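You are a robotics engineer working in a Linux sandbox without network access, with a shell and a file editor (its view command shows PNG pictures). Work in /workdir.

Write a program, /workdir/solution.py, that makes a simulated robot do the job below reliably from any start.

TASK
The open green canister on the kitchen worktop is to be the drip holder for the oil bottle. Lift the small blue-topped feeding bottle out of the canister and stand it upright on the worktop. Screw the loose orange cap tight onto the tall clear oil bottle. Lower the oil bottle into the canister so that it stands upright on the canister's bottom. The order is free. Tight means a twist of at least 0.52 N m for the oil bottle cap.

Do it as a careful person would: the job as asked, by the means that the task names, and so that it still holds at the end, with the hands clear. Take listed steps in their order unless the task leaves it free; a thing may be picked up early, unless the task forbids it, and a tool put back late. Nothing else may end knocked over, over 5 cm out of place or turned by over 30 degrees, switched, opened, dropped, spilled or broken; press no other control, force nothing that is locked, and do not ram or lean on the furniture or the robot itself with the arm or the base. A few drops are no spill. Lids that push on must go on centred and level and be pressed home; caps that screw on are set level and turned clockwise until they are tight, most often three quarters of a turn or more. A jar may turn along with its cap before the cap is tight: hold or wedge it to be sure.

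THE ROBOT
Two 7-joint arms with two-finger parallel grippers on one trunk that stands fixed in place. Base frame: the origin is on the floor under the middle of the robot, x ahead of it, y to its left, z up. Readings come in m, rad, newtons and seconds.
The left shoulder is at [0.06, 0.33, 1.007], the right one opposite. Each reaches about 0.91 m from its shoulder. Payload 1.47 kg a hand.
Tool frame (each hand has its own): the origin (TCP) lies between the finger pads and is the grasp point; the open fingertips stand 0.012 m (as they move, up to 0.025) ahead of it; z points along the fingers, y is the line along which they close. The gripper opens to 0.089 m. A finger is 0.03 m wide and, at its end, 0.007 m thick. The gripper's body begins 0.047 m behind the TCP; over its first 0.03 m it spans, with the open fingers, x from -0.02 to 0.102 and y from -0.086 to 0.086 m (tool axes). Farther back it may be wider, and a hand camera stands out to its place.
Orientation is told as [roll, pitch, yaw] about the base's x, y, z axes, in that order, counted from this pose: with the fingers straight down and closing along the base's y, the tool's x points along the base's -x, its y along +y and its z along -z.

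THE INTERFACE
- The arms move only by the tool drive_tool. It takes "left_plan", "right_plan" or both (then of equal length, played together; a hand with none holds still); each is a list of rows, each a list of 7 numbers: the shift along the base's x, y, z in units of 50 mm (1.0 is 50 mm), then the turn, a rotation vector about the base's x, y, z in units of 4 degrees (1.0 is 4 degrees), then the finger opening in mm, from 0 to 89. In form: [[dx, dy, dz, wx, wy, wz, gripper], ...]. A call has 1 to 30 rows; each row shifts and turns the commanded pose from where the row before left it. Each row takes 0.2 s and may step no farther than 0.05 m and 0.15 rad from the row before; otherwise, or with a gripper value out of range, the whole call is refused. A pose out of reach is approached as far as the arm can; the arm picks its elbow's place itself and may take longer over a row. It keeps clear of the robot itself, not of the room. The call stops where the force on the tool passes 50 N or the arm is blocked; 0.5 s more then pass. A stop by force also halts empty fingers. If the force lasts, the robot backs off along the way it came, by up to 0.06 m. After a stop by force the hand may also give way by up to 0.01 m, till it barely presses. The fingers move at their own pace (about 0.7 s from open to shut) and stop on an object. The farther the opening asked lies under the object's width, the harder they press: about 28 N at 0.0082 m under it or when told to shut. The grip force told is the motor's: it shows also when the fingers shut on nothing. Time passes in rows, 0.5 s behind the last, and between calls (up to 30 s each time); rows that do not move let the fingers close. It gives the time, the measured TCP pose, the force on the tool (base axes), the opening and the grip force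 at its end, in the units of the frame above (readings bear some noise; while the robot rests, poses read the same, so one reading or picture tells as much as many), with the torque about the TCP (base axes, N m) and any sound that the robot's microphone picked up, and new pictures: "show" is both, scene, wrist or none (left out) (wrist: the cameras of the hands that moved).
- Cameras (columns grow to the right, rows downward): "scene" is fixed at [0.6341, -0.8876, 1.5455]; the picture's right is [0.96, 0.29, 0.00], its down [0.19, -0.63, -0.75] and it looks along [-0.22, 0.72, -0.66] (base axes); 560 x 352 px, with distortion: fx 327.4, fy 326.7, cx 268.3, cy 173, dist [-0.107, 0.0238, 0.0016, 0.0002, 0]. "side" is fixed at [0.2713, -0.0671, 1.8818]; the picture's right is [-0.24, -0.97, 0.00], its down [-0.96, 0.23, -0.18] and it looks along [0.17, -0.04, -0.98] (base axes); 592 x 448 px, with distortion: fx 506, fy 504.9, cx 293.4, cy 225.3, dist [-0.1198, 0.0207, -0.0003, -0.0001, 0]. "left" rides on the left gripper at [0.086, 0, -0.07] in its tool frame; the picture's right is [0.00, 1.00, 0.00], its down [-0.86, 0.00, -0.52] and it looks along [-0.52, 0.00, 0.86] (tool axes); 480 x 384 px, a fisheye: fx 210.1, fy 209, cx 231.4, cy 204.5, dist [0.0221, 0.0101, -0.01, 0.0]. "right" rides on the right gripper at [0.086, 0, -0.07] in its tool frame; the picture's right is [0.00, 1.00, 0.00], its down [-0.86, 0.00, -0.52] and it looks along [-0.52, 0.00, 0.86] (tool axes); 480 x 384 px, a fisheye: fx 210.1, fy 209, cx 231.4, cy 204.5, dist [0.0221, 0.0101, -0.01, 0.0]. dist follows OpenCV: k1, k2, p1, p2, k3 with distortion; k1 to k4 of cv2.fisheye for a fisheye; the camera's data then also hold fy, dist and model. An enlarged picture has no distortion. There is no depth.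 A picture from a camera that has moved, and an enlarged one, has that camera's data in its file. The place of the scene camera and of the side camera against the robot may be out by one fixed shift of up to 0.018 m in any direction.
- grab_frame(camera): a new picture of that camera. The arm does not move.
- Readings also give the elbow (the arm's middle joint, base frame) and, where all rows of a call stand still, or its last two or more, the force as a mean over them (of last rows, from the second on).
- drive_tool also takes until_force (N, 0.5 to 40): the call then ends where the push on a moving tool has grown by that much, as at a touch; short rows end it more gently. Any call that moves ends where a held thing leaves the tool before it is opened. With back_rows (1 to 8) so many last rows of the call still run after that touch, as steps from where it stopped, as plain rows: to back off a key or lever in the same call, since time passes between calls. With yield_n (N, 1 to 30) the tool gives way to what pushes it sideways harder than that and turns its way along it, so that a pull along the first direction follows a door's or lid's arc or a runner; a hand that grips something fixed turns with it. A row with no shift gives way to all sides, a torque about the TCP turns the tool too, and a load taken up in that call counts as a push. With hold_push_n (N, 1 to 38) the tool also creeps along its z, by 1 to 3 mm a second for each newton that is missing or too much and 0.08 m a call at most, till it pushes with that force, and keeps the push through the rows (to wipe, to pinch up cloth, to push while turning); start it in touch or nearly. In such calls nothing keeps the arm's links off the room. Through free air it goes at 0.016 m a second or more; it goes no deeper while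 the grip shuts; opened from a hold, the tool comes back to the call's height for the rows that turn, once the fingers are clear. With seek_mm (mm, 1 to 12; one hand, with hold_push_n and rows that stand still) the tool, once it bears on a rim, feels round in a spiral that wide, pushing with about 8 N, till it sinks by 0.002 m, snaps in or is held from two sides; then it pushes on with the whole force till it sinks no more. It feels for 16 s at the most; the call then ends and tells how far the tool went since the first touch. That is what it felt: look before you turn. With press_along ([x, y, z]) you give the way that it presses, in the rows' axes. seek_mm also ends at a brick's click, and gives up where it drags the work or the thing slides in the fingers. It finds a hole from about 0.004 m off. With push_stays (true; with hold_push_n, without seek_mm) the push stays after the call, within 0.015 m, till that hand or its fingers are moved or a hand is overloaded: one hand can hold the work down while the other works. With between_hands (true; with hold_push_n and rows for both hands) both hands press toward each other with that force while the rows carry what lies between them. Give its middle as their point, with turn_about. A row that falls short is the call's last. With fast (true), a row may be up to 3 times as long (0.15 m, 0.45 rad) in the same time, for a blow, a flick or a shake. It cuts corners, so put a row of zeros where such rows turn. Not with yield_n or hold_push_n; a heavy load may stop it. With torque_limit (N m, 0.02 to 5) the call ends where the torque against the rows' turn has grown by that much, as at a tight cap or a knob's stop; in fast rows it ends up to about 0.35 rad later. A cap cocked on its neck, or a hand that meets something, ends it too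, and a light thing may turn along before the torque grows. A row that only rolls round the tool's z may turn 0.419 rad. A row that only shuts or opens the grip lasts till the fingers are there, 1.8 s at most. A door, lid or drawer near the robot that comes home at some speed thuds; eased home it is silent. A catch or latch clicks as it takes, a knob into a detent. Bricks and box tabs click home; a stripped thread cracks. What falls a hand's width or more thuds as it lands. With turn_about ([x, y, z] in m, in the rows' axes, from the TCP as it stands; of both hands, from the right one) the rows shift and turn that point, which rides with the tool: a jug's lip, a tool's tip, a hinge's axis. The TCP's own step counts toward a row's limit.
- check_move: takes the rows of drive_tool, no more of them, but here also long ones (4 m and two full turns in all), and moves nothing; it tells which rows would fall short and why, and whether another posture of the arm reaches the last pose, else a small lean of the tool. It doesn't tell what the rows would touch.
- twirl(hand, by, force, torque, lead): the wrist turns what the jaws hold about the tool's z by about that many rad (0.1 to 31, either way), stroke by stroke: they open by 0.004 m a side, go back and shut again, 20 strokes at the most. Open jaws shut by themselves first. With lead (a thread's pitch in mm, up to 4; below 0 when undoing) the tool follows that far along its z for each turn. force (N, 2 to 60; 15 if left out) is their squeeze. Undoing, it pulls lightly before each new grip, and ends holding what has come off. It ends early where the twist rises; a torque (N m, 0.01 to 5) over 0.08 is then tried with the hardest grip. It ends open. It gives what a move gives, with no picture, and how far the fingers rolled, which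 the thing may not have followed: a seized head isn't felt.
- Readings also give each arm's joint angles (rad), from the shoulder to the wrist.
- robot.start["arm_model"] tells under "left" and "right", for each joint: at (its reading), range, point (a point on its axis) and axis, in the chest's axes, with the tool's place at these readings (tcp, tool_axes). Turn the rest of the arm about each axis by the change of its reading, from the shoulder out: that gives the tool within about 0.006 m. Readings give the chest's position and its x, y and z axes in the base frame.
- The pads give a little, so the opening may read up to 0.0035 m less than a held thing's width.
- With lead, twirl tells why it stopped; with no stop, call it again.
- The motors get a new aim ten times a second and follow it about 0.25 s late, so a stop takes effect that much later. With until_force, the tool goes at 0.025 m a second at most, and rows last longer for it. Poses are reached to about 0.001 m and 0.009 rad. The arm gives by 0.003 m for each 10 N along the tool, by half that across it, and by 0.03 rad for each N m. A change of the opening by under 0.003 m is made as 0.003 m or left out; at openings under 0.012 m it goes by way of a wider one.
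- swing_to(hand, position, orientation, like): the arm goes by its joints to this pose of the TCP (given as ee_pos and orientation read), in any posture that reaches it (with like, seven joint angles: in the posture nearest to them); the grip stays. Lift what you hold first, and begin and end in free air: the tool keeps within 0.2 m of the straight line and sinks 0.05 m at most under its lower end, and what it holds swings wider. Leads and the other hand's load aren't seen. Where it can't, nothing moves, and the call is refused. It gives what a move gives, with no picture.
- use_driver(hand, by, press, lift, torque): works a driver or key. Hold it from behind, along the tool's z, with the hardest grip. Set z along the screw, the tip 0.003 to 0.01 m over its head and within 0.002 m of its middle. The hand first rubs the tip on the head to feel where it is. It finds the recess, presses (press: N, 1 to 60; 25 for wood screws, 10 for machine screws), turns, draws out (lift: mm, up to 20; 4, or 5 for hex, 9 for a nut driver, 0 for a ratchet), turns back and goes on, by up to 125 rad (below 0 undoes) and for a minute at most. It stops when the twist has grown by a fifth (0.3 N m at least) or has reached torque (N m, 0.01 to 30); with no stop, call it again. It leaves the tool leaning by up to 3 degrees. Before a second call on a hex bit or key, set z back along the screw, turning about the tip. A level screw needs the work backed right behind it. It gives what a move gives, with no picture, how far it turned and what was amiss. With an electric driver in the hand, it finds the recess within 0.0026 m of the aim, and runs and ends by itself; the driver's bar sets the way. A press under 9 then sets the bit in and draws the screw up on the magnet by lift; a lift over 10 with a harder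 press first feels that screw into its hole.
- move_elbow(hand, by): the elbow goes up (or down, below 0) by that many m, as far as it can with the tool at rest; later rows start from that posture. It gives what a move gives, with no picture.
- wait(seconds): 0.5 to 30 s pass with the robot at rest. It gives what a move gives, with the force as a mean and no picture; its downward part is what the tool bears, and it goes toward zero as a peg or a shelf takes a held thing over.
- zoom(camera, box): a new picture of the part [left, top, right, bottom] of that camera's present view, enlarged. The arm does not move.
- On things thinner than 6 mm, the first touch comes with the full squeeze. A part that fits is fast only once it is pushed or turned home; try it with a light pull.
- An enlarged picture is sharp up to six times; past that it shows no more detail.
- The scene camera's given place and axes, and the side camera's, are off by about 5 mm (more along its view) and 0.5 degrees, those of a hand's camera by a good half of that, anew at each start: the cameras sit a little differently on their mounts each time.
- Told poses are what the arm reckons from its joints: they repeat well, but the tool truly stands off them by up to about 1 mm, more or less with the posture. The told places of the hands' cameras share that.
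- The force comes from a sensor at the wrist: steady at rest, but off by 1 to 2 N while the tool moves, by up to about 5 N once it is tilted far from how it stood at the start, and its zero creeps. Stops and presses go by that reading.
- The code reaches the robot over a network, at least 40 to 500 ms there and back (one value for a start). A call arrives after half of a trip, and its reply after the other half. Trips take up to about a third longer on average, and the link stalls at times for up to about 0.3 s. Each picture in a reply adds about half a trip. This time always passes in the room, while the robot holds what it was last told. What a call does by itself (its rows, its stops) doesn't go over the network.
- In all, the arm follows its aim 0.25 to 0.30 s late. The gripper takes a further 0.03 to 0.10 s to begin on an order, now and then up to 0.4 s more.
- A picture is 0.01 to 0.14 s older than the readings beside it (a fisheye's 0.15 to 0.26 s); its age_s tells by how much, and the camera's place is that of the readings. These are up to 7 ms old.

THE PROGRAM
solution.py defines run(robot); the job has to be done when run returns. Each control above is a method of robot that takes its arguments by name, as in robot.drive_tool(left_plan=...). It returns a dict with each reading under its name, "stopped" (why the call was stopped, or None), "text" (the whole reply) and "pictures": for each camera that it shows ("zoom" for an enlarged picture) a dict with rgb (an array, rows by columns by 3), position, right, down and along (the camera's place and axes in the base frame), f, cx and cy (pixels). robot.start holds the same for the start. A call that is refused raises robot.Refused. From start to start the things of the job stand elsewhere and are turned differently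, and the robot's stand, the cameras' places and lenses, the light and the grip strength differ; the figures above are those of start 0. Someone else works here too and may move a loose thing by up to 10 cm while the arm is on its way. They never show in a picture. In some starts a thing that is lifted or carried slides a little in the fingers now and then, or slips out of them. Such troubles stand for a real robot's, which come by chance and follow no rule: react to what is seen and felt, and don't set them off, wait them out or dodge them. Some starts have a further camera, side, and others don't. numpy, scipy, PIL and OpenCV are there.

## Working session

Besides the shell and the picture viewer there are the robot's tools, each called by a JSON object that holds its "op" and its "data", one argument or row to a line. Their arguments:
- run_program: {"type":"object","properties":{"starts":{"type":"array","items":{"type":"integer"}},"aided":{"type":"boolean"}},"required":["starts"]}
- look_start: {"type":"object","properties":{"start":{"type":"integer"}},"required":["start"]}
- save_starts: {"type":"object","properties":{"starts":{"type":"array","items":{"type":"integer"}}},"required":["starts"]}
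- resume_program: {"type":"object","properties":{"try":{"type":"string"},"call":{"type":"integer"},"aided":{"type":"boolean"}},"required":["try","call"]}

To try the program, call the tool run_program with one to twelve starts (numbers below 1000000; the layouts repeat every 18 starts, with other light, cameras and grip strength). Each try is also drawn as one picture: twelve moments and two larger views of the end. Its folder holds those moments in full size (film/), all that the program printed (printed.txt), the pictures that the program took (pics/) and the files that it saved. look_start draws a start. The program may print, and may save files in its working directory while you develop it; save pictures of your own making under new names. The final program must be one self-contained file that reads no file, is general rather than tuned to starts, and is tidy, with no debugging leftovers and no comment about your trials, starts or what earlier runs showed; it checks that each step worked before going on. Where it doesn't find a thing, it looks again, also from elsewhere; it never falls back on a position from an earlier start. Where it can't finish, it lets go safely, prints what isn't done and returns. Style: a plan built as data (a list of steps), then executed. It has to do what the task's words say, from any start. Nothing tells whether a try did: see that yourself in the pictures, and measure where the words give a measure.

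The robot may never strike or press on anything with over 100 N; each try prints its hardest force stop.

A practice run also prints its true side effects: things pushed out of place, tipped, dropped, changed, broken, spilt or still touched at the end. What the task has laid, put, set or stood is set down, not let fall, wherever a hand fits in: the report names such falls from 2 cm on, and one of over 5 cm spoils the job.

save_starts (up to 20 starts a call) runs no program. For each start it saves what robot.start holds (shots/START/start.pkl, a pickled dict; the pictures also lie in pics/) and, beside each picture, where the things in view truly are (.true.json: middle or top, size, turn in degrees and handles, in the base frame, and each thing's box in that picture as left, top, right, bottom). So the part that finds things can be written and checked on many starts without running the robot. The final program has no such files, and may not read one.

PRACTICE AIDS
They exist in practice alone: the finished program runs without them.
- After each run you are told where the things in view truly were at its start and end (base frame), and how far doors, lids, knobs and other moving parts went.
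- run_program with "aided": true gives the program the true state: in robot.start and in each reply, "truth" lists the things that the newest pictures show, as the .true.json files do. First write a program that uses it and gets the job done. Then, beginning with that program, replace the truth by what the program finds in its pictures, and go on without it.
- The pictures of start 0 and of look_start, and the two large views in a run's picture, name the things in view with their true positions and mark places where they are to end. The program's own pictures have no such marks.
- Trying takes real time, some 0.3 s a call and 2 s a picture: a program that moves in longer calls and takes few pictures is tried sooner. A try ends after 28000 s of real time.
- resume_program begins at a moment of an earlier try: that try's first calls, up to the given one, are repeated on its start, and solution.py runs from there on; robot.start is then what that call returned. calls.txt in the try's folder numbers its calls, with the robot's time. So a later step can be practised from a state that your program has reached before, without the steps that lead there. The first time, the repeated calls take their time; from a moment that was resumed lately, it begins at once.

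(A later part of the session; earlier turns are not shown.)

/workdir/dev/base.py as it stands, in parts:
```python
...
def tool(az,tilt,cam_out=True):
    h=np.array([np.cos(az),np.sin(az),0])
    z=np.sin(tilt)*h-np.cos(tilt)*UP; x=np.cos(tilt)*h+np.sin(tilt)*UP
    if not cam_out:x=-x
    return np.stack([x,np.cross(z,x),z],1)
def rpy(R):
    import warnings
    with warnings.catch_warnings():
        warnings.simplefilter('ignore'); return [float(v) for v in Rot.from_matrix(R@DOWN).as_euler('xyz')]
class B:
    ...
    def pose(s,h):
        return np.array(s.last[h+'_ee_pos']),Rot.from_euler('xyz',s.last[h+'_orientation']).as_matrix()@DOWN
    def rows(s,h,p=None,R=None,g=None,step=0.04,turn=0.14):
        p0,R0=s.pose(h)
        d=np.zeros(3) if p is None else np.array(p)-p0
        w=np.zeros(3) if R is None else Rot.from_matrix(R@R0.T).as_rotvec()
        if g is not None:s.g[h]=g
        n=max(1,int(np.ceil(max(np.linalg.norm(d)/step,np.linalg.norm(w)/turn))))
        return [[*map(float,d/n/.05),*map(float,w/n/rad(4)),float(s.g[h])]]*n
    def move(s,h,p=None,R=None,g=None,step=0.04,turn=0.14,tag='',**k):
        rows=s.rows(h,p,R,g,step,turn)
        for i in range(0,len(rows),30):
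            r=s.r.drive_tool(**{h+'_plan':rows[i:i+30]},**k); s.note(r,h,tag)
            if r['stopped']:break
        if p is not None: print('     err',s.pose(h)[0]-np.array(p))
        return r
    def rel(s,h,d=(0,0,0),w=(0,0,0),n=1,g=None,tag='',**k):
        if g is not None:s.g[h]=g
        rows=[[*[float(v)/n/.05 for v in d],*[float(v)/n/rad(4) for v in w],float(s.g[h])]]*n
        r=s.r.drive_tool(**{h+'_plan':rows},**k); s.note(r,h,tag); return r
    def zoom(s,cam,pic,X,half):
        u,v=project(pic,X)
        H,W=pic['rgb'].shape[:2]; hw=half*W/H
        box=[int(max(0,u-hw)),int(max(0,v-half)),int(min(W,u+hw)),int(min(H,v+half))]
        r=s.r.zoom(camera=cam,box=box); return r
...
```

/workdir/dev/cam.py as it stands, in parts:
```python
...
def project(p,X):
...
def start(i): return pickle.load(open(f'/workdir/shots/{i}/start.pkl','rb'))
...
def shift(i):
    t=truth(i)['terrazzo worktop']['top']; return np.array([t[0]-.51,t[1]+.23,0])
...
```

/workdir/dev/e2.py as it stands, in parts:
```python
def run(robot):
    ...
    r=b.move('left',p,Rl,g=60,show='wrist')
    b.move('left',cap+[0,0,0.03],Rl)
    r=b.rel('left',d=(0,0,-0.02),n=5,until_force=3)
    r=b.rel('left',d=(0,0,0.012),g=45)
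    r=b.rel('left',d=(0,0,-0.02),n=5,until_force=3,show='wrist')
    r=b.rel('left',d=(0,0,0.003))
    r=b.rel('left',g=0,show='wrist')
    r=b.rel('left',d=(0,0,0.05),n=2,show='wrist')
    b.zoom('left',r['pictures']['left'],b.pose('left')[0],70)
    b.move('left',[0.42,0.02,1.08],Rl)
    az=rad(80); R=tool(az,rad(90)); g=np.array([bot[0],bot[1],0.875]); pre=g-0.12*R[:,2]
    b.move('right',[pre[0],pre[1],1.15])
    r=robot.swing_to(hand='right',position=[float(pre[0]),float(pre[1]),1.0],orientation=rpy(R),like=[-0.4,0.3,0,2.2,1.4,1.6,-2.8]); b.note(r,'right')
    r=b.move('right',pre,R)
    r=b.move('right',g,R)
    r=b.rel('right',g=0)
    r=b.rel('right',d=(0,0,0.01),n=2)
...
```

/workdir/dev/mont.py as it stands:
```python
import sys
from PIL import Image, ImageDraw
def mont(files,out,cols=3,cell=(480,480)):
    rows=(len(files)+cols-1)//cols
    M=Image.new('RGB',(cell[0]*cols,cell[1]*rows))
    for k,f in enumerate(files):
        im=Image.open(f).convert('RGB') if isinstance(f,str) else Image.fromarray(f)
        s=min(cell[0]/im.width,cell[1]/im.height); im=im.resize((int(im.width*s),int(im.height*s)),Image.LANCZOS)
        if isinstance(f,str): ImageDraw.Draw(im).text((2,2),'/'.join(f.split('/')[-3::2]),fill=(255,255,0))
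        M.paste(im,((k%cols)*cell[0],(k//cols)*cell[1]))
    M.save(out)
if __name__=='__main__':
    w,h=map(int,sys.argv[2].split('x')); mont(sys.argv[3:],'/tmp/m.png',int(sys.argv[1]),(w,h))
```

```bash
cd /workdir/dev
cat > e5.py <<'E'
def tr(robot):
    r=robot.grab_frame(camera='left'); return [(t['centre'],t['yaw'],t['tilt']) for t in r['truth'] if 'oil' in t['name']]
def run(robot):
    b=B(robot); b.note=lambda r,h,tag='':setattr(b,'last',r)
    import io,contextlib
    R0=tool(rad(-45),0); c=np.array([0.4300,-0.0996,1.032])
    for off,tilt in [((0,0),0),((1.5,0),0),((2.5,0),0),((3.5,0),0),((0,-2),0),((0,-3),0),((0,4.5),0),((0,0),3),((0,0),6),((0,0),10)]:
        R=R0@Rot.from_rotvec([0,rad(tilt),0]).as_matrix()
        p=c+np.r_[off,0]/1000-(R[:,2]-R0[:,2])*0.027
        with contextlib.redirect_stdout(io.StringIO()): b.move('left',p,R); b.move('left',p,R)
        r=b.rel('left',d=(0,0,-0.03),n=10,until_force=4)
        z1=r['left_ee_pos']
        r=b.rel('left',n=6,hold_push_n=6)
        print(off,tilt,z1,r['left_ee_pos'],r['left_contact_force'],r['left_wrist_torque'],tr(robot))
        b.rel('left',d=(0,0,1.035-r['left_ee_pos'][2]),n=3)
E
cat base.py e5.py > ../solution.py; sed -n 18,26p ../runs/003_start0/calls.txt
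```

```text
18 32.8 s drive_tool
19 34.5 s drive_tool
20 36.2 s drive_tool
21 36.6 s zoom
22 38.0 s drive_tool
23 38.6 s zoom
24 39.0 s grab_frame
25 41.4 s drive_tool
26 42.9 s wait
```

{"op": "resume_program", "data": {
  "try": "003_start0",
  "call": 20,
  "aided": true
}}

```text
start 0: the program ran to its end; ended at 127 s after 60 calls; force stops 0; side effects: oil bottle is still touched; oil bottle/cap is still touched; picture: runs/006_start0/film.png
truly, at the start (base frame, m): feeding bottle middle [0.59, -0.04, 0.879], turned -90.0 degrees; terrazzo worktop top [0.51, -0.23, 0.8], turned -90.0 degrees; oil bottle middle [0.425, -0.248, 0.899], turned 177.0 degrees; canister middle [0.59, -0.04, 0.871], turned -90.0 degrees; drinking glass middle [0.74, 0.22, 1.291], turned -90.0 degrees; soup bowl middle [0.78, 0.07, 1.272], turned -90.0 degrees; oil bottle cap middle [0.42, -0.05, 0.81], turned -90.0 degrees
truly, at the end (base frame, m): feeding bottle middle [0.59, -0.04, 0.879], turned -90.0 degrees; terrazzo worktop top [0.51, -0.23, 0.8], turned -90.0 degrees; oil bottle middle [0.43, -0.1, 0.899], turned 180.0 degrees; canister middle [0.59, -0.04, 0.871], turned -90.0 degrees; oil bottle cap middle [0.429, -0.099, 1.015], turned -89.0 degrees; steel fork middle [0.725, 0.0, 0.889], turned -178.0 degrees; cutlery holder middle [0.75, -0.003, 0.85], turned -90.0 degrees; rice paddle middle [0.76, -0.01, 0.899], turned 0.0 degrees; egg middle [0.757, -0.243, 0.823], turned -5.0 degrees; egg dish middle [0.75, -0.29, 0.816], turned -90.0 degrees; egg middle [0.756, -0.289, 0.823], turned -2.0 degrees; egg middle [0.756, -0.335, 0.823], turned 0.0 degrees; canister lid middle [0.83, -0.12, 0.805], turned -90.0 degrees; training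 cup middle [0.831, 0.037, 0.946], turned -12.0 degrees
(0, 0) 0 [0.4305, -0.0997, 1.0116] [0.4305, -0.0999, 1.0115] [-1.5, 1.9, 6.2] [-0.02, 0.05, 0.0] [([0.43, -0.099, 0.899], 177.0, 0), ([0.43, -0.099, 0.994], -91.0, 0)]
(1.5, 0) 0 [0.4315, -0.1, 1.0117] [0.4318, -0.1, 1.0117] [-2.3, 0.0, 5.5] [0.09, 0.18, -0.01] [([0.431, -0.1, 0.899], 177.0, 0), ([0.431, -0.099, 0.995], -90.0, 0)]
(2.5, 0) 0 [0.4317, -0.1005, 1.0118] [0.4325, -0.1008, 1.0117] [-1.8, -0.5, 5.5] [0.19, 0.36, 0.01] [([0.431, -0.1, 0.899], 178.0, 0), ([0.432, -0.1, 0.995], -90.0, 0)]
(3.5, 0) 0 [0.4334, -0.0999, 1.0252] [0.4335, -0.1003, 1.0251] [-0.7, -0.2, 5.6] [-0.03, 0.13, -0.01] [([0.431, -0.101, 0.899], 178.0, 0), ([0.433, -0.1, 1.008], -90.0, 1)]
(0, -2) 0 [0.4296, -0.1017, 1.0252] [0.4297, -0.1018, 1.0252] [-0.4, 0.2, 5.3] [0.12, 0.02, 0.01] [([0.431, -0.1, 0.899], 178.0, 0), ([0.43, -0.101, 1.008], -90.0, 0)]
(0, -3) 0 [0.4301, -0.103, 1.0254] [0.43, -0.1028, 1.0255] [-0.2, 0.0, 6.5] [0.12, 0.07, 0.02] [([0.431, -0.1, 0.899], 178.0, 0), ([0.43, -0.102, 1.008], -90.0, 0)]
(0, 4.5) 0 [0.4306, -0.095, 1.0251] [0.4305, -0.0955, 1.025] [0.2, 0.0, 5.7] [-0.06, 0.11, 0.01] [([0.431, -0.101, 0.899], 178.0, 0), ([0.43, -0.095, 1.008], -90.0, 1)]
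(0, 0) 3 [0.4301, -0.0993, 1.0117] [0.4302, -0.0995, 1.0116] [-0.1, 0.1, 5.0] [0.08, 0.03, 0.0] [([0.431, -0.1, 0.899], 178.0, 0), ([0.431, -0.1, 0.995], -90.0, 1)]
(0, 0) 6 [0.4285, -0.0984, 1.0119] [0.4287, -0.0986, 1.0119] [-0.1, -0.8, 4.7] [0.11, 0.0, 0.02] [([0.431, -0.1, 0.899], 179.0, 1), ([0.43, -0.099, 0.995], -89.0, 1)]
(0, 0) 10 [0.4272, -0.0969, 1.0118] [0.4275, -0.0976, 1.0118] [-0.3, 0.8, 6.3] [0.12, 0.15, 0.01] [([0.43, -0.1, 0.899], 180.0, 1), ([0.43, -0.099, 0.995], -89.0, 1)]
```

```bash
cd /workdir/dev; python3 - <<'E'
from cam import *
from mont import mont
ims=[]
for i,c in [(0,'scene'),(0,'right'),(17,'scene'),(5,'scene')]:
    p=start(i)['pictures'][c]; s=shift(i)
    xs=np.arange(1.0,-0.2,-.003); ys=np.arange(0.4,-1.2,-.003)
    X=np.stack([*np.meshgrid(xs,ys,indexing='ij'),np.full((len(xs),len(ys)),.8)],-1)+s
    uv=project(p,X).astype(np.float32); im=cv2.remap(p['rgb'],uv[...,0],uv[...,1],cv2.INTER_LINEAR)
    im=(255*(im/255.)**.7).astype(np.uint8)
    for x in np.arange(-.1,1,.1):
        r=int((1-x)/.003); im[r,::4]=(0,255,255); cv2.putText(im,'%.1f'%x,(0,r),0,.35,(255,255,0))
    for y in np.arange(-1.1,.4,.1):
        r=int((.4-y)/.003); im[::4,r]=(0,255,255); cv2.putText(im,'%.1f'%y,(r,10),0,.3,(255,255,0))
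    ims.append(im)
mont(ims,'/tmp/m.png',2,(700,525))
E
```

```text
(no output)
```

View /tmp/m.png

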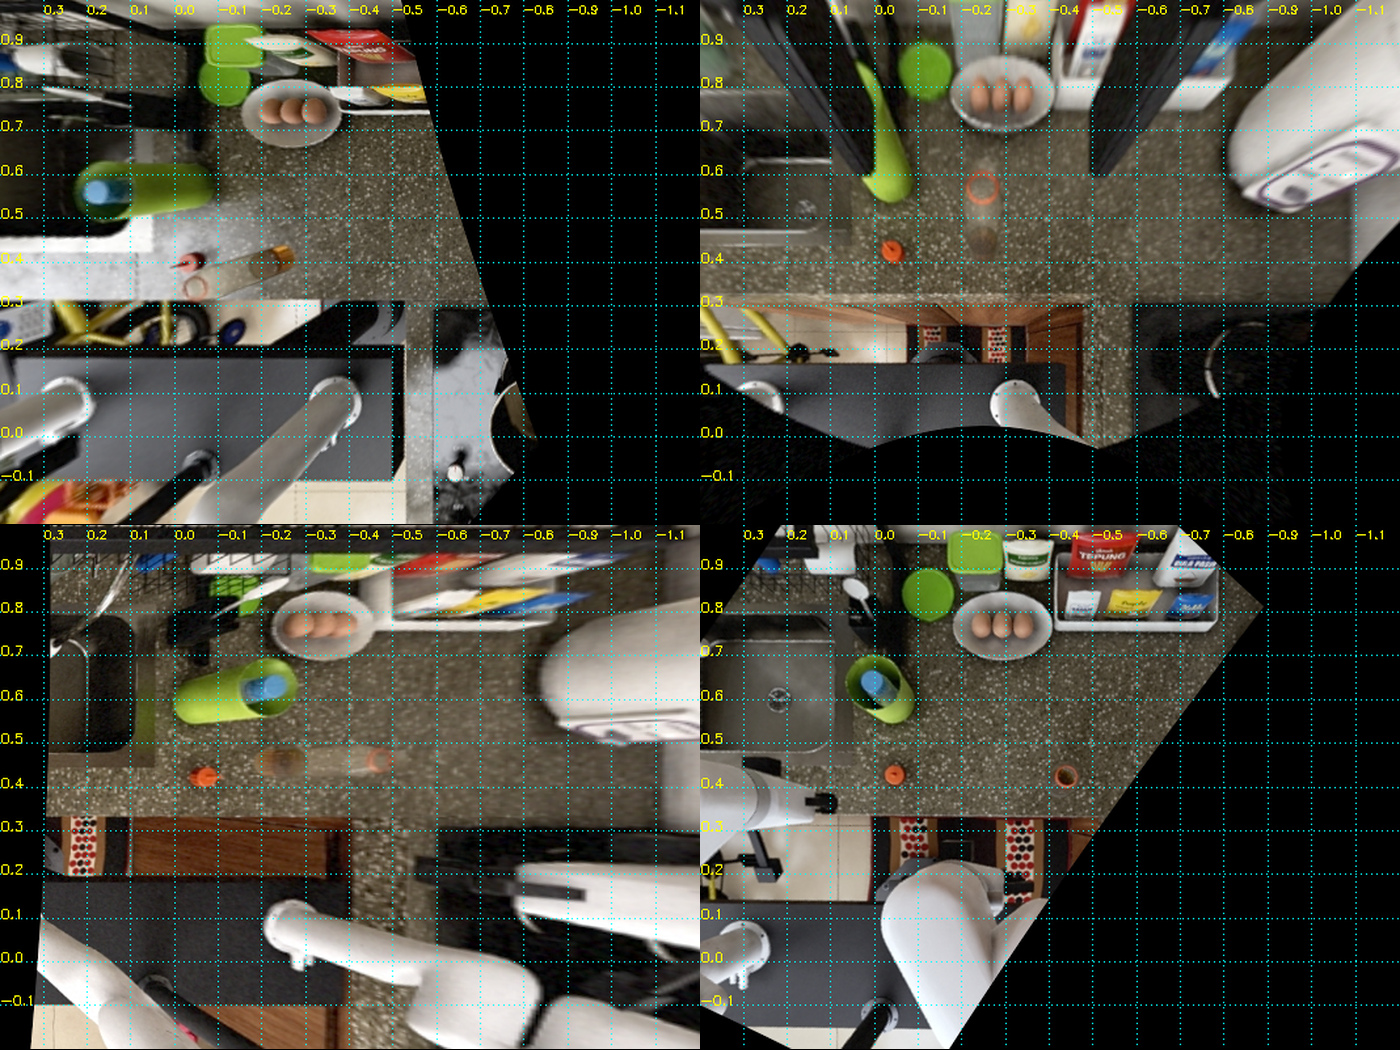

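```bash
cd /workdir/dev
cat > e6.py <<'E'
import io,contextlib
class A(B):
    def note(s,r,h,tag=''):
        if h+'_ee_pos' in r: s.last=r
        r=s.last
        if tag or r['stopped']: print(tag,h,'t',r['t'],'p',r[h+'_ee_pos'],'F',r[h+'_contact_force'],'M',r[h+'_wrist_torque'],'w',r[h+'_grip_width'],r[h+'_finger_force'],'q',r[h+'_joint angles'],'STOP '+str(r['stopped'])[:150] if r['stopped'] else '')
        for l in r['text'].split('\n'):
            if ':' not in l and l!=r['stopped'] or 'sound' in l: print('   TEXT',l)
    def move(s,*a,**k):
        o=io.StringIO()
        with contextlib.redirect_stdout(o): r=B.move(s,*a,**k)
        for l in o.getvalue().split('\n'):
            if l and not l.startswith('     err'): print(l)
        if len(a)>1 and np.linalg.norm(s.pose(a[0])[0]-a[1])>.004: print('   SHORT',s.pose(a[0])[0]-a[1])
        return r
    def look(s,cam,name=None,dz=0,size=.05):
        r=s.r.grab_frame(camera=cam); pic=r['pictures'][cam]; s.n+=1
        for t in r['truth']:
            if t['name'] in('oil bottle','oil bottle cap','canister','feeding bottle'):
                old=s.T.get(t['name']); s.T[t['name']]=t
                if old is None or np.linalg.norm(np.subtract(old['centre'],t['centre']))>.003 or t['tilt']!=old['tilt']: print('   SEEN',s.last['t'],t['name'],t['centre'],'tilt',t['tilt'])
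        s.log.append(dict(kind='plain',cam=cam,name=name,pic=pic,truth=dict(s.T),pose=s.pose(cam) if cam in s.g else None))
        if name in s.T:
            X=np.array(s.T[name]['centre'])+[0,0,dz]
            u,v=project(pic,X); h=max(40,size/np.linalg.norm(X-pic['position'])*pic['f'])
            box=[int(max(0,u-h)),int(max(0,v-h)),int(min(480,u+h)),int(min(384,v+h))]
            if box[2]>box[0]+10 and box[3]>box[1]+10:
                z=s.r.zoom(camera=cam,box=box); s.log.append(dict(kind='zoom',cam=cam,name=name,pic=z['pictures']['zoom'],truth=dict(s.T),pose=s.pose(cam)))
        return np.array(s.T[name]['centre']) if name in s.T else None
def at(p,z): return np.array([p[0],p[1],z])
def run(robot):
    b=A(robot); b.log=[]; b.n=0
    try: job(robot,b)
    finally:
        import pickle; pickle.dump(b.log,open('log.pkl','wb'))
def job(robot,b):
    O,C,K,F='oil bottle','oil bottle cap','canister','feeding bottle'
    b.move('left',[0.36,0.22,1.17],tool(rad(-50),rad(20)),turn=.14,tag='park')
    R=tool(0,rad(20))
    r=robot.swing_to(hand='right',position=[0.42,-0.32,1.17],orientation=rpy(R),like=[0,-0.3,0,1.4,0,1.4,0]); b.note(r,'right','survey')
    b.look('right'); b.move('right',[0.42,-0.16,1.17],R); b.look('right'); b.look('left')
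    can=np.array(b.T[K]['centre']); sh=np.array(b.T['terrazzo worktop']['top'])-[.51,-.23,.8]
    if C not in b.T: b.T[C]=dict(centre=list(np.array([.42,-.05,.81])+sh),tilt=0)
    for _ in range(3):
        bot=np.array(b.T[O]['centre']); az=rad(np.clip(90-(bot[0]-.38)/.34*35,50,95)); R=tool(az,rad(90)); h=R[:,2]
        b.move('right',at(bot-.11*h,1.12),tool(az,rad(55)),tag='over')
        b.move('right',at(bot-.11*h,1.02),R); p=b.look('right',O,.078)
        if np.linalg.norm(p-bot)>.01: continue
        b.move('right',at(bot-.11*h,.875),R); b.move('right',at(bot-.06*h,.875),R,tag='near'); p=b.look('right',O,.078)
        if np.linalg.norm(p-bot)>.01: b.move('right',at(bot-.11*h,.875),R); b.move('right',at(bot-.11*h,1.12),R); continue
        b.move('right',at(bot,.875),R,step=.015); b.look('right',O,.078); break
    b.rel('right',g=0,tag='grip'); b.rel('right',d=(0,0,.01),n=2,tag='lift')
    W=np.array([.40+.65*sh[0],-.175+sh[1]+.35*sh[0],0]); R=tool(rad(85),rad(90))
    b.move('right',at(W,.885),R,step=.015,turn=.05,tag='carry'); b.look('right',O,.078)
    b.rel('right',d=(0,0,-.02),n=5,until_force=3,tag='down')
    W=b.look('left',O,.078)
    Rl=tool(rad(-40),0)
    b.move('left',at(W,1.06),tool(rad(-130),0),g=60,tag='hover'); b.look('left',O,.078)
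    b.move('left',at(W,1.06),tool(rad(50),0),tag='hover'); W=b.look('left',O,.078)
    for _ in range(3):
        cap=np.array(b.T[C]['centre']); d=cap-W; Rl=tool(np.arctan2(d[1],d[0])+rad(25),0)
        b.move('left',at(cap,1.06),Rl); b.move('left',at(cap,.93),Rl); p=b.look('left',C)
        if np.linalg.norm(p-cap)>.002: b.move('left',at(cap,1.06),Rl); continue
        b.move('left',at(cap,.865),Rl); p=b.look('left',C)
        if np.linalg.norm(p-cap)>.002: b.move('left',at(cap,1.06),Rl); continue
        b.move('left',at(cap,.8275),Rl,step=.01); break
    b.rel('left',g=0,tag='capgrip'); b.rel('left',d=(0,0,.02),n=2); b.look('left',C)
    b.move('left',at(cap,1.06),Rl,step=.025); b.move('left',at(W,1.06),Rl,step=.025,tag='capover'); W=b.look('left',O,.078); cap=b.look('left',C)
    b.move('left',b.pose('left')[0]+at(W-cap,-.025),Rl)
    b.rel('left',d=(0,0,-.035),n=10,until_force=4,tag='seat'); b.look('left',C)
    for i in range(4):
        n=min(30,int((b.last['left_joint angles'][6]+2.7)/.2))
        r=b.rel('left',w=(0,0,-.2*n),n=n,hold_push_n=5,torque_limit=.2,tag='turn')
        if r['stopped']:break
        b.rel('left',g=55); b.rel('left',w=(0,0,4.8),n=12); b.rel('left',g=0)
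    for i in range(14):
        r=b.rel('left',w=(0,0,-.04),n=2); print('   tq',r['left_wrist_torque'][2],r['left_orientation'][2])
        if r['left_wrist_torque'][2]>.75:break
    b.rel('left',g=65); b.rel('left',d=(0,0,.06),n=2); b.look('left',C); b.look('right',C,-.01)
    b.move('left',[W[0],W[1]+.12,1.12]); 
    r=robot.swing_to(hand='left',position=[float(can[0]-.2),float(can[1]+.17),1.10],orientation=rpy(tool(rad(-45),rad(55))),like=[0.6,-0.3,0,1.4,0,1.4,0]); b.note(r,'left','watch')
    b.rel('right',g=89); p,R=b.pose('right'); b.move('right',p-.1*R[:,2],R); b.move('right',at(p-.1*R[:,2],1.10),R)
    R=tool(rad(72),rad(40)); z=R[:,2]
    for _ in range(3):
        fb=at(b.T[F]['centre'],.945)
        b.move('right',fb-.11*z+[0,0,.06],R,g=64,tag='fover'); p=b.look('right',F,.065); b.look('right',K,.03,.12)
        if np.linalg.norm((p-fb)[:2])>.005: continue
        b.move('right',fb-.06*z,R); p=b.look('right',F,.065)
        if np.linalg.norm((p-fb)[:2])>.005: continue
        b.move('right',fb-.004*z,R,step=.01,until_force=5,tag='fin'); b.look('right',F,.065); break
    b.rel('right',g=0,tag='fgrip'); b.rel('right',d=(0,0,.02),n=2); b.look('right',F,.065)
    b.rel('right',d=(0,0,.135),n=8,tag='fup'); b.look('left',F,0,.1)
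    S=np.array([.56,-.30,0])+sh; p=b.pose('right')[0]
    b.move('right',at(S,p[2]),R,step=.02,tag='fcarry'); b.look('right',F,.065)
    b.move('right',at(S,.965),R,step=.02); b.rel('right',d=(0,0,-.04),n=10,until_force=3,tag='fdown'); b.rel('right',g=80)
    p=b.pose('right')[0]; b.move('right',p-.06*z+[0,0,.06],R); b.look('right',F,.065)
    R=tool(rad(75),rad(68)); z=R[:,2]
    for _ in range(3):
        c=at(b.T[O]['centre'],.99)
        b.move('right',c-.10*z+[0,0,.05],R,g=75,tag='oover'); p=b.look('right',O,.09)
        if np.linalg.norm((p-c)[:2])>.005: continue
        b.move('right',c-.055*z,R); p=b.look('right',O,.09)
        if np.linalg.norm((p-c)[:2])>.005: continue
        b.move('right',c,R,step=.012); break
    b.rel('right',g=0,tag='ogrip'); b.rel('right',d=(0,0,.02),n=2); b.look('right',O,.07)
    b.rel('right',d=(0,0,.14),n=8,tag='oup'); can=b.look('left',K,.03,.12); b.look('left',O,0,.14)
    b.move('right',at(can,1.15),R,step=.02,tag='ocarry'); b.look('right',K,.06,.09); can=b.look('left',K,.03,.12)
    b.move('right',at(can,1.15),R,step=.02)
    b.move('right',at(can,1.02),R,step=.01,until_force=4); b.rel('right',d=(0,0,-.04),n=10,until_force=3,tag='odown'); b.rel('right',g=80)
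    p=b.pose('right')[0]; b.move('right',p-.10*z+[0,0,.03],R); b.look('right',O,.05,.1); b.look('left',O,.05,.1)
E
cat base.py e6.py > ../solution.py
```

```text
(no output)
```

{"op": "run_program", "data": {
  "starts": [0],
  "aided": true
}}

```text
start 0: the program ran to its end; ended at 160 s after 127 calls; force stops 0; side effects: none; picture: runs/007_start0/film.png
truly, at the start (base frame, m): feeding bottle middle [0.59, -0.04, 0.879], turned -90.0 degrees; terrazzo worktop top [0.51, -0.23, 0.8], turned -90.0 degrees; oil bottle middle [0.425, -0.248, 0.899], turned 177.0 degrees; canister middle [0.59, -0.04, 0.871], turned -90.0 degrees; drinking glass middle [0.74, 0.22, 1.291], turned -90.0 degrees; soup bowl middle [0.78, 0.07, 1.272], turned -90.0 degrees; oil bottle cap middle [0.42, -0.05, 0.81], turned -90.0 degrees
truly, at the end (base frame, m): feeding bottle middle [0.56, -0.297, 0.875], turned -90.0 degrees; terrazzo worktop top [0.51, -0.23, 0.8], turned -90.0 degrees; oil bottle middle [0.59, -0.042, 0.903], turned 176.0 degrees; canister middle [0.59, -0.04, 0.871], turned -90.0 degrees; oil bottle cap middle [0.59, -0.042, 0.996], turned 10.0 degrees; steel fork middle [0.725, 0.0, 0.889], turned -161.0 degrees; rice paddle middle [0.76, -0.01, 0.899], turned 0.0 degrees; cutlery holder middle [0.75, -0.003, 0.85], turned -90.0 degrees; egg middle [0.757, -0.243, 0.823], turned -5.0 degrees; training cup middle [0.831, 0.037, 0.946], turned -12.0 degrees; egg middle [0.756, -0.289, 0.823], turned -2.0 degrees; egg dish middle [0.75, -0.29, 0.816], turned -90.0 degrees; soup bowl middle [0.78, 0.07, 1.272], turned -90.0 degrees; chilli box lid middle [0.875, -0.235, 0.896], turned -90.0 degrees; canister lid middle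 [0.83, -0.12, 0.805], turned -90.0 degrees; egg middle [0.756, -0.335, 0.823], turned 0.0 degrees
-0.06] w 0.0639 0.1 q [0.141, 0.232, 0.257, 1.998, 0.853, 0.614, -1.513] 
fgrip right t 105.5 p [0.5888, -0.0423, 0.9475] F [-0.3, 0.1, -0.5] M [0.03, -0.06, -0.06] w 0.0459 27.7 q [0.141, 0.232, 0.258, 1.998, 0.853, 0.614, -1.513] 
   SEEN 106.8 feeding bottle [0.59, -0.04, 0.899] tilt 0
fup right t 110.2 p [0.5892, -0.043, 1.1032] F [0.1, -0.7, -1.1] M [0.12, -0.02, -0.02] w 0.0459 28.1 q [0.129, 0.089, 0.218, 1.759, 0.646, 0.934, -1.206] 
   SEEN 110.2 feeding bottle [0.59, -0.04, 1.034] tilt 0
fcarry right t 114.5 p [0.5607, -0.3002, 1.1026] F [-0.5, -0.6, -1.3] M [0.13, -0.09, -0.06] w 0.0459 27.8 q [-0.157, -0.031, -0.08, 1.84, 0.719, 1.351, -1.669] 
   SEEN 114.5 feeding bottle [0.561, -0.297, 1.034] tilt 1
fdown right t 119.9 p [0.5601, -0.2997, 0.9437] F [-0.5, 0.1, 0.0] M [0.04, -0.07, -0.06] w 0.0459 28.1 q [-0.138, 0.087, -0.061, 2.126, 0.845, 1.028, -1.944] STOP stopped in row 7 (right hand): the force on the tool changed by as much as was asked; the commanded pose now lies on the row's line, as far along as t
   SEEN 122.8 feeding bottle [0.56, -0.297, 0.875] tilt 0
oover right t 125.5 p [0.3763, -0.2633, 1.0782] F [-0.3, -0.3, -1.5] M [0.18, -0.07, -0.06] w 0.0747 0.0 q [-0.23, -0.586, -0.258, 2.588, 1.014, 1.506, -2.03] 
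ogrip right t 132.8 p [0.3997, -0.174, 0.99] F [-0.3, -0.5, -0.8] M [0.08, -0.1, -0.07] w 0.0415 27.7 q [-0.058, -0.447, -0.077, 2.74, 1.333, 1.203, -2.224] 
   SEEN 134.0 oil bottle [0.399, -0.174, 0.919] tilt 0
   SEEN 134.0 oil bottle cap [0.4, -0.174, 1.012] tilt 0
oup right t 137.3 p [0.3997, -0.1736, 1.1507] F [-0.6, -0.3, -2.0] M [0.05, -0.06, -0.1] w 0.0412 26.4 q [-0.093, -0.658, -0.065, 2.491, 1.187, 1.358, -1.768] 
   SEEN 137.3 oil bottle [0.399, -0.174, 1.06] tilt 0
   SEEN 137.3 oil bottle cap [0.399, -0.174, 1.152] tilt 0
ocarry right t 142.4 p [0.5911, -0.0408, 1.1494] F [-0.3, -0.1, -2.4] M [0.11, -0.07, -0.07] w 0.0412 26.2 q [0.065, 0.035, 0.166, 1.883, 1.319, 0.997, -1.752] 
   SEEN 142.4 oil bottle [0.591, -0.041, 1.058] tilt 0
   SEEN 142.4 oil bottle cap [0.59, -0.04, 1.151] tilt 0
odown right t 154.6 p [0.5905, -0.0406, 0.9942] F [-0.3, -0.4, -0.9] M [0.12, -0.08, -0.06] w 0.0412 27.1 q [0.072, 0.211, 0.182, 2.047, 1.531, 0.915, -2.147] STOP stopped in row 8 (right hand): the force on the tool changed by as much as was asked; the commanded pose now lies on the row's line, as far along as t
   SEEN 158.3 oil bottle [0.59, -0.042, 0.903] tilt 0
   SEEN 158.3 oil bottle cap [0.59, -0.042, 0.996] tilt 0
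```

```bash
cd /workdir/dev; head -42 ../runs/007_start0/printed.txt | cut -c1-200; ls -la ../runs/007_start0/log.pkl; df -h /workdir | tail -1
```

```text
park left t 4.1 p [0.3601, 0.2199, 1.1686] F [0.6, 0.2, -0.9] M [-0.07, 0.04, -0.03] w 0.0887 0.0 q [0.101, -0.719, 0.051, 2.164, 0.265, 1.436, -0.731] 
survey right t 7.4 p [0.4206, -0.3202, 1.1697] F [0.0, 0.2, -0.2] M [-0.05, 0.0, -0.01] w 0.0887 0.0 q [-0.712, -0.738, 0.435, 2.114, 0.41, 1.384, -0.34] 
over right t 13.9 p [0.4152, -0.3581, 1.1201] F [0.1, 0.2, -0.8] M [0.08, -0.03, -0.03] w 0.0887 0.1 q [-0.176, -0.234, -0.4, 2.046, 0.756, 1.777, -2.056] 
near right t 19.5 p [0.4202, -0.3079, 0.875] F [0.1, 0.0, -0.2] M [-0.01, -0.03, -0.03] w 0.0887 0.0 q [-0.246, 0.548, -0.38, 2.243, 1.159, 1.913, -2.878] 
grip right t 25.2 p [0.4257, -0.2482, 0.8756] F [0.0, -0.2, -0.3] M [0.04, -0.05, -0.01] w 0.0567 27.1 q [-0.162, 0.482, -0.312, 2.346, 1.271, 1.815, -2.868] 
lift right t 26.4 p [0.4253, -0.248, 0.8847] F [-0.3, 0.2, -2.2] M [0.07, -0.04, -0.08] w 0.0567 27.4 q [-0.161, 0.45, -0.316, 2.356, 1.267, 1.815, -2.848] 
carry right t 28.5 p [0.4, -0.1744, 0.885] F [-0.3, -0.1, -2.3] M [0.08, -0.04, -0.09] w 0.0567 27.3 q [-0.061, 0.339, -0.229, 2.538, 1.41, 1.695, -2.885] 
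   SEEN 28.5 oil bottle [0.4, -0.174, 0.908] tilt 0
down right t 31.1 p [0.4004, -0.1749, 0.8755] F [-0.4, 0.3, -0.6] M [0.03, -0.04, -0.06] w 0.0567 27.4 q [-0.024, 0.38, -0.265, 2.525, 1.419, 1.71, -2.909] STOP stopped in row 4 (right hand): the forc
   SEEN 31.1 oil bottle [0.4, -0.174, 0.899] tilt 0
hover left t 35.8 p [0.4012, -0.1735, 1.061] F [0.2, -0.2, 0.1] M [0.02, 0.01, -0.01] w 0.0601 0.1 q [0.66, 0.552, 0.515, 1.079, -0.264, 1.573, -1.159] 
hover left t 42.9 p [0.3983, -0.1732, 1.0602] F [0.0, -0.5, -0.4] M [0.07, 0.0, 0.0] w 0.0601 0.0 q [0.949, 0.503, 0.047, 1.094, -0.024, 1.55, 1.861] 
capgrip left t 54.3 p [0.4199, -0.0501, 0.8279] F [0.0, 0.0, -0.4] M [0.0, -0.01, 0.0] w 0.0415 27.3 q [0.89, 0.356, -0.08, 2.005, 0.037, 0.782, 2.632] 
   SEEN 55.5 oil bottle cap [0.42, -0.051, 0.83] tilt 0
capover left t 61.2 p [0.4002, -0.174, 1.06] F [0.4, 0.0, 0.2] M [0.0, 0.05, -0.01] w 0.0415 27.3 q [0.984, 0.503, -0.01, 1.094, 0.002, 1.541, 2.82] 
   SEEN 61.2 oil bottle cap [0.401, -0.174, 1.042] tilt 0
seat left t 66.7 p [0.3999, -0.1736, 1.0122] F [0.4, -0.2, 0.3] M [-0.02, 0.0, 0.0] w 0.0415 27.9 q [0.986, 0.473, -0.01, 1.276, 0.002, 1.389, 2.822] STOP stopped in row 9 (left hand): the force on th
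   SEEN 66.7 oil bottle cap [0.4, -0.174, 0.995] tilt 0
turn left t 73.0 p [0.3994, -0.1744, 1.0095] F [1.0, 0.4, 0.3] M [0.0, 0.07, -0.49] w 0.0415 27.9 q [0.534, 0.548, 0.649, 1.278, -0.325, 1.415, -1.381] STOP stopped in row 24 (left hand): the torque g
   tq 0.17 0.592
   tq 0.48 0.544
   tq 0.59 0.498
   tq 0.66 0.463
   tq 0.76 0.421
   SEEN 82.1 oil bottle cap [0.399, -0.174, 0.992] tilt 0
watch left t 88.3 p [0.3904, 0.1305, 1.0998] F [-0.2, 1.2, -0.6] M [-0.16, -0.08, -0.1] w 0.0645 0.0 q [-0.255, -1.08, 0.487, 2.717, 1.306, 0.927, -1.199] 
fover right t 95.5 p [0.5689, -0.1081, 1.0893] F [0.4, -0.5, -0.3] M [0.05, 0.02, 0.01] w 0.0639 0.0 q [0.037, -0.026, 0.171, 1.911, 0.733, 1.0, -1.377] 
fin right t 102.7 p [0.5888, -0.0422, 0.9472] F [-0.4, -0.2, -0.2] M [0.03, -0.06, -0.06] w 0.0639 0.1 q [0.141, 0.232, 0.257, 1.998, 0.853, 0.614, -1.513] 
fgrip right t 105.5 p [0.5888, -0.0423, 0.9475] F [-0.3, 0.1, -0.5] M [0.03, -0.06, -0.06] w 0.0459 27.7 q [0.141, 0.232, 0.258, 1.998, 0.853, 0.614, -1.513] 
   SEEN 106.8 feeding bottle [0.59, -0.04, 0.899] tilt 0
fup right t 110.2 p [0.5892, -0.043, 1.1032] F [0.1, -0.7, -1.1] M [0.12, -0.02, -0.02] w 0.0459 28.1 q [0.129, 0.089, 0.218, 1.759, 0.646, 0.934, -1.206] 
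   SEEN 110.2 feeding bottle [0.59, -0.04, 1.034] tilt 0
fcarry right t 114.5 p [0.5607, -0.3002, 1.1026] F [-0.5, -0.6, -1.3] M [0.13, -0.09, -0.06] w 0.0459 27.8 q [-0.157, -0.031, -0.08, 1.84, 0.719, 1.351, -1.669] 
   SEEN 114.5 feeding bottle [0.561, -0.297, 1.034] tilt 1
fdown right t 119.9 p [0.5601, -0.2997, 0.9437] F [-0.5, 0.1, 0.0] M [0.04, -0.07, -0.06] w 0.0459 28.1 q [-0.138, 0.087, -0.061, 2.126, 0.845, 1.028, -1.944] STOP stopped in row 7 (right hand): the f
   SEEN 122.8 feeding bottle [0.56, -0.297, 0.875] tilt 0
oover right t 125.5 p [0.3763, -0.2633, 1.0782] F [-0.3, -0.3, -1.5] M [0.18, -0.07, -0.06] w 0.0747 0.0 q [-0.23, -0.586, -0.258, 2.588, 1.014, 1.506, -2.03] 
ogrip right t 132.8 p [0.3997, -0.174, 0.99] F [-0.3, -0.5, -0.8] M [0.08, -0.1, -0.07] w 0.0415 27.7 q [-0.058, -0.447, -0.077, 2.74, 1.333, 1.203, -2.224] 
   SEEN 134.0 oil bottle [0.399, -0.174, 0.919] tilt 0
   SEEN 134.0 oil bottle cap [0.4, -0.174, 1.012] tilt 0
oup right t 137.3 p [0.3997, -0.1736, 1.1507] F [-0.6, -0.3, -2.0] M [0.05, -0.06, -0.1] w 0.0412 26.4 q [-0.093, -0.658, -0.065, 2.491, 1.187, 1.358, -1.768] 
   SEEN 137.3 oil bottle [0.399, -0.174, 1.06] tilt 0
-rw-r--r-- 1 agent agent 41535708 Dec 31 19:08 ../runs/007_start0/log.pkl
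/dev/vda        252G  1.6G   80G   2% /
```

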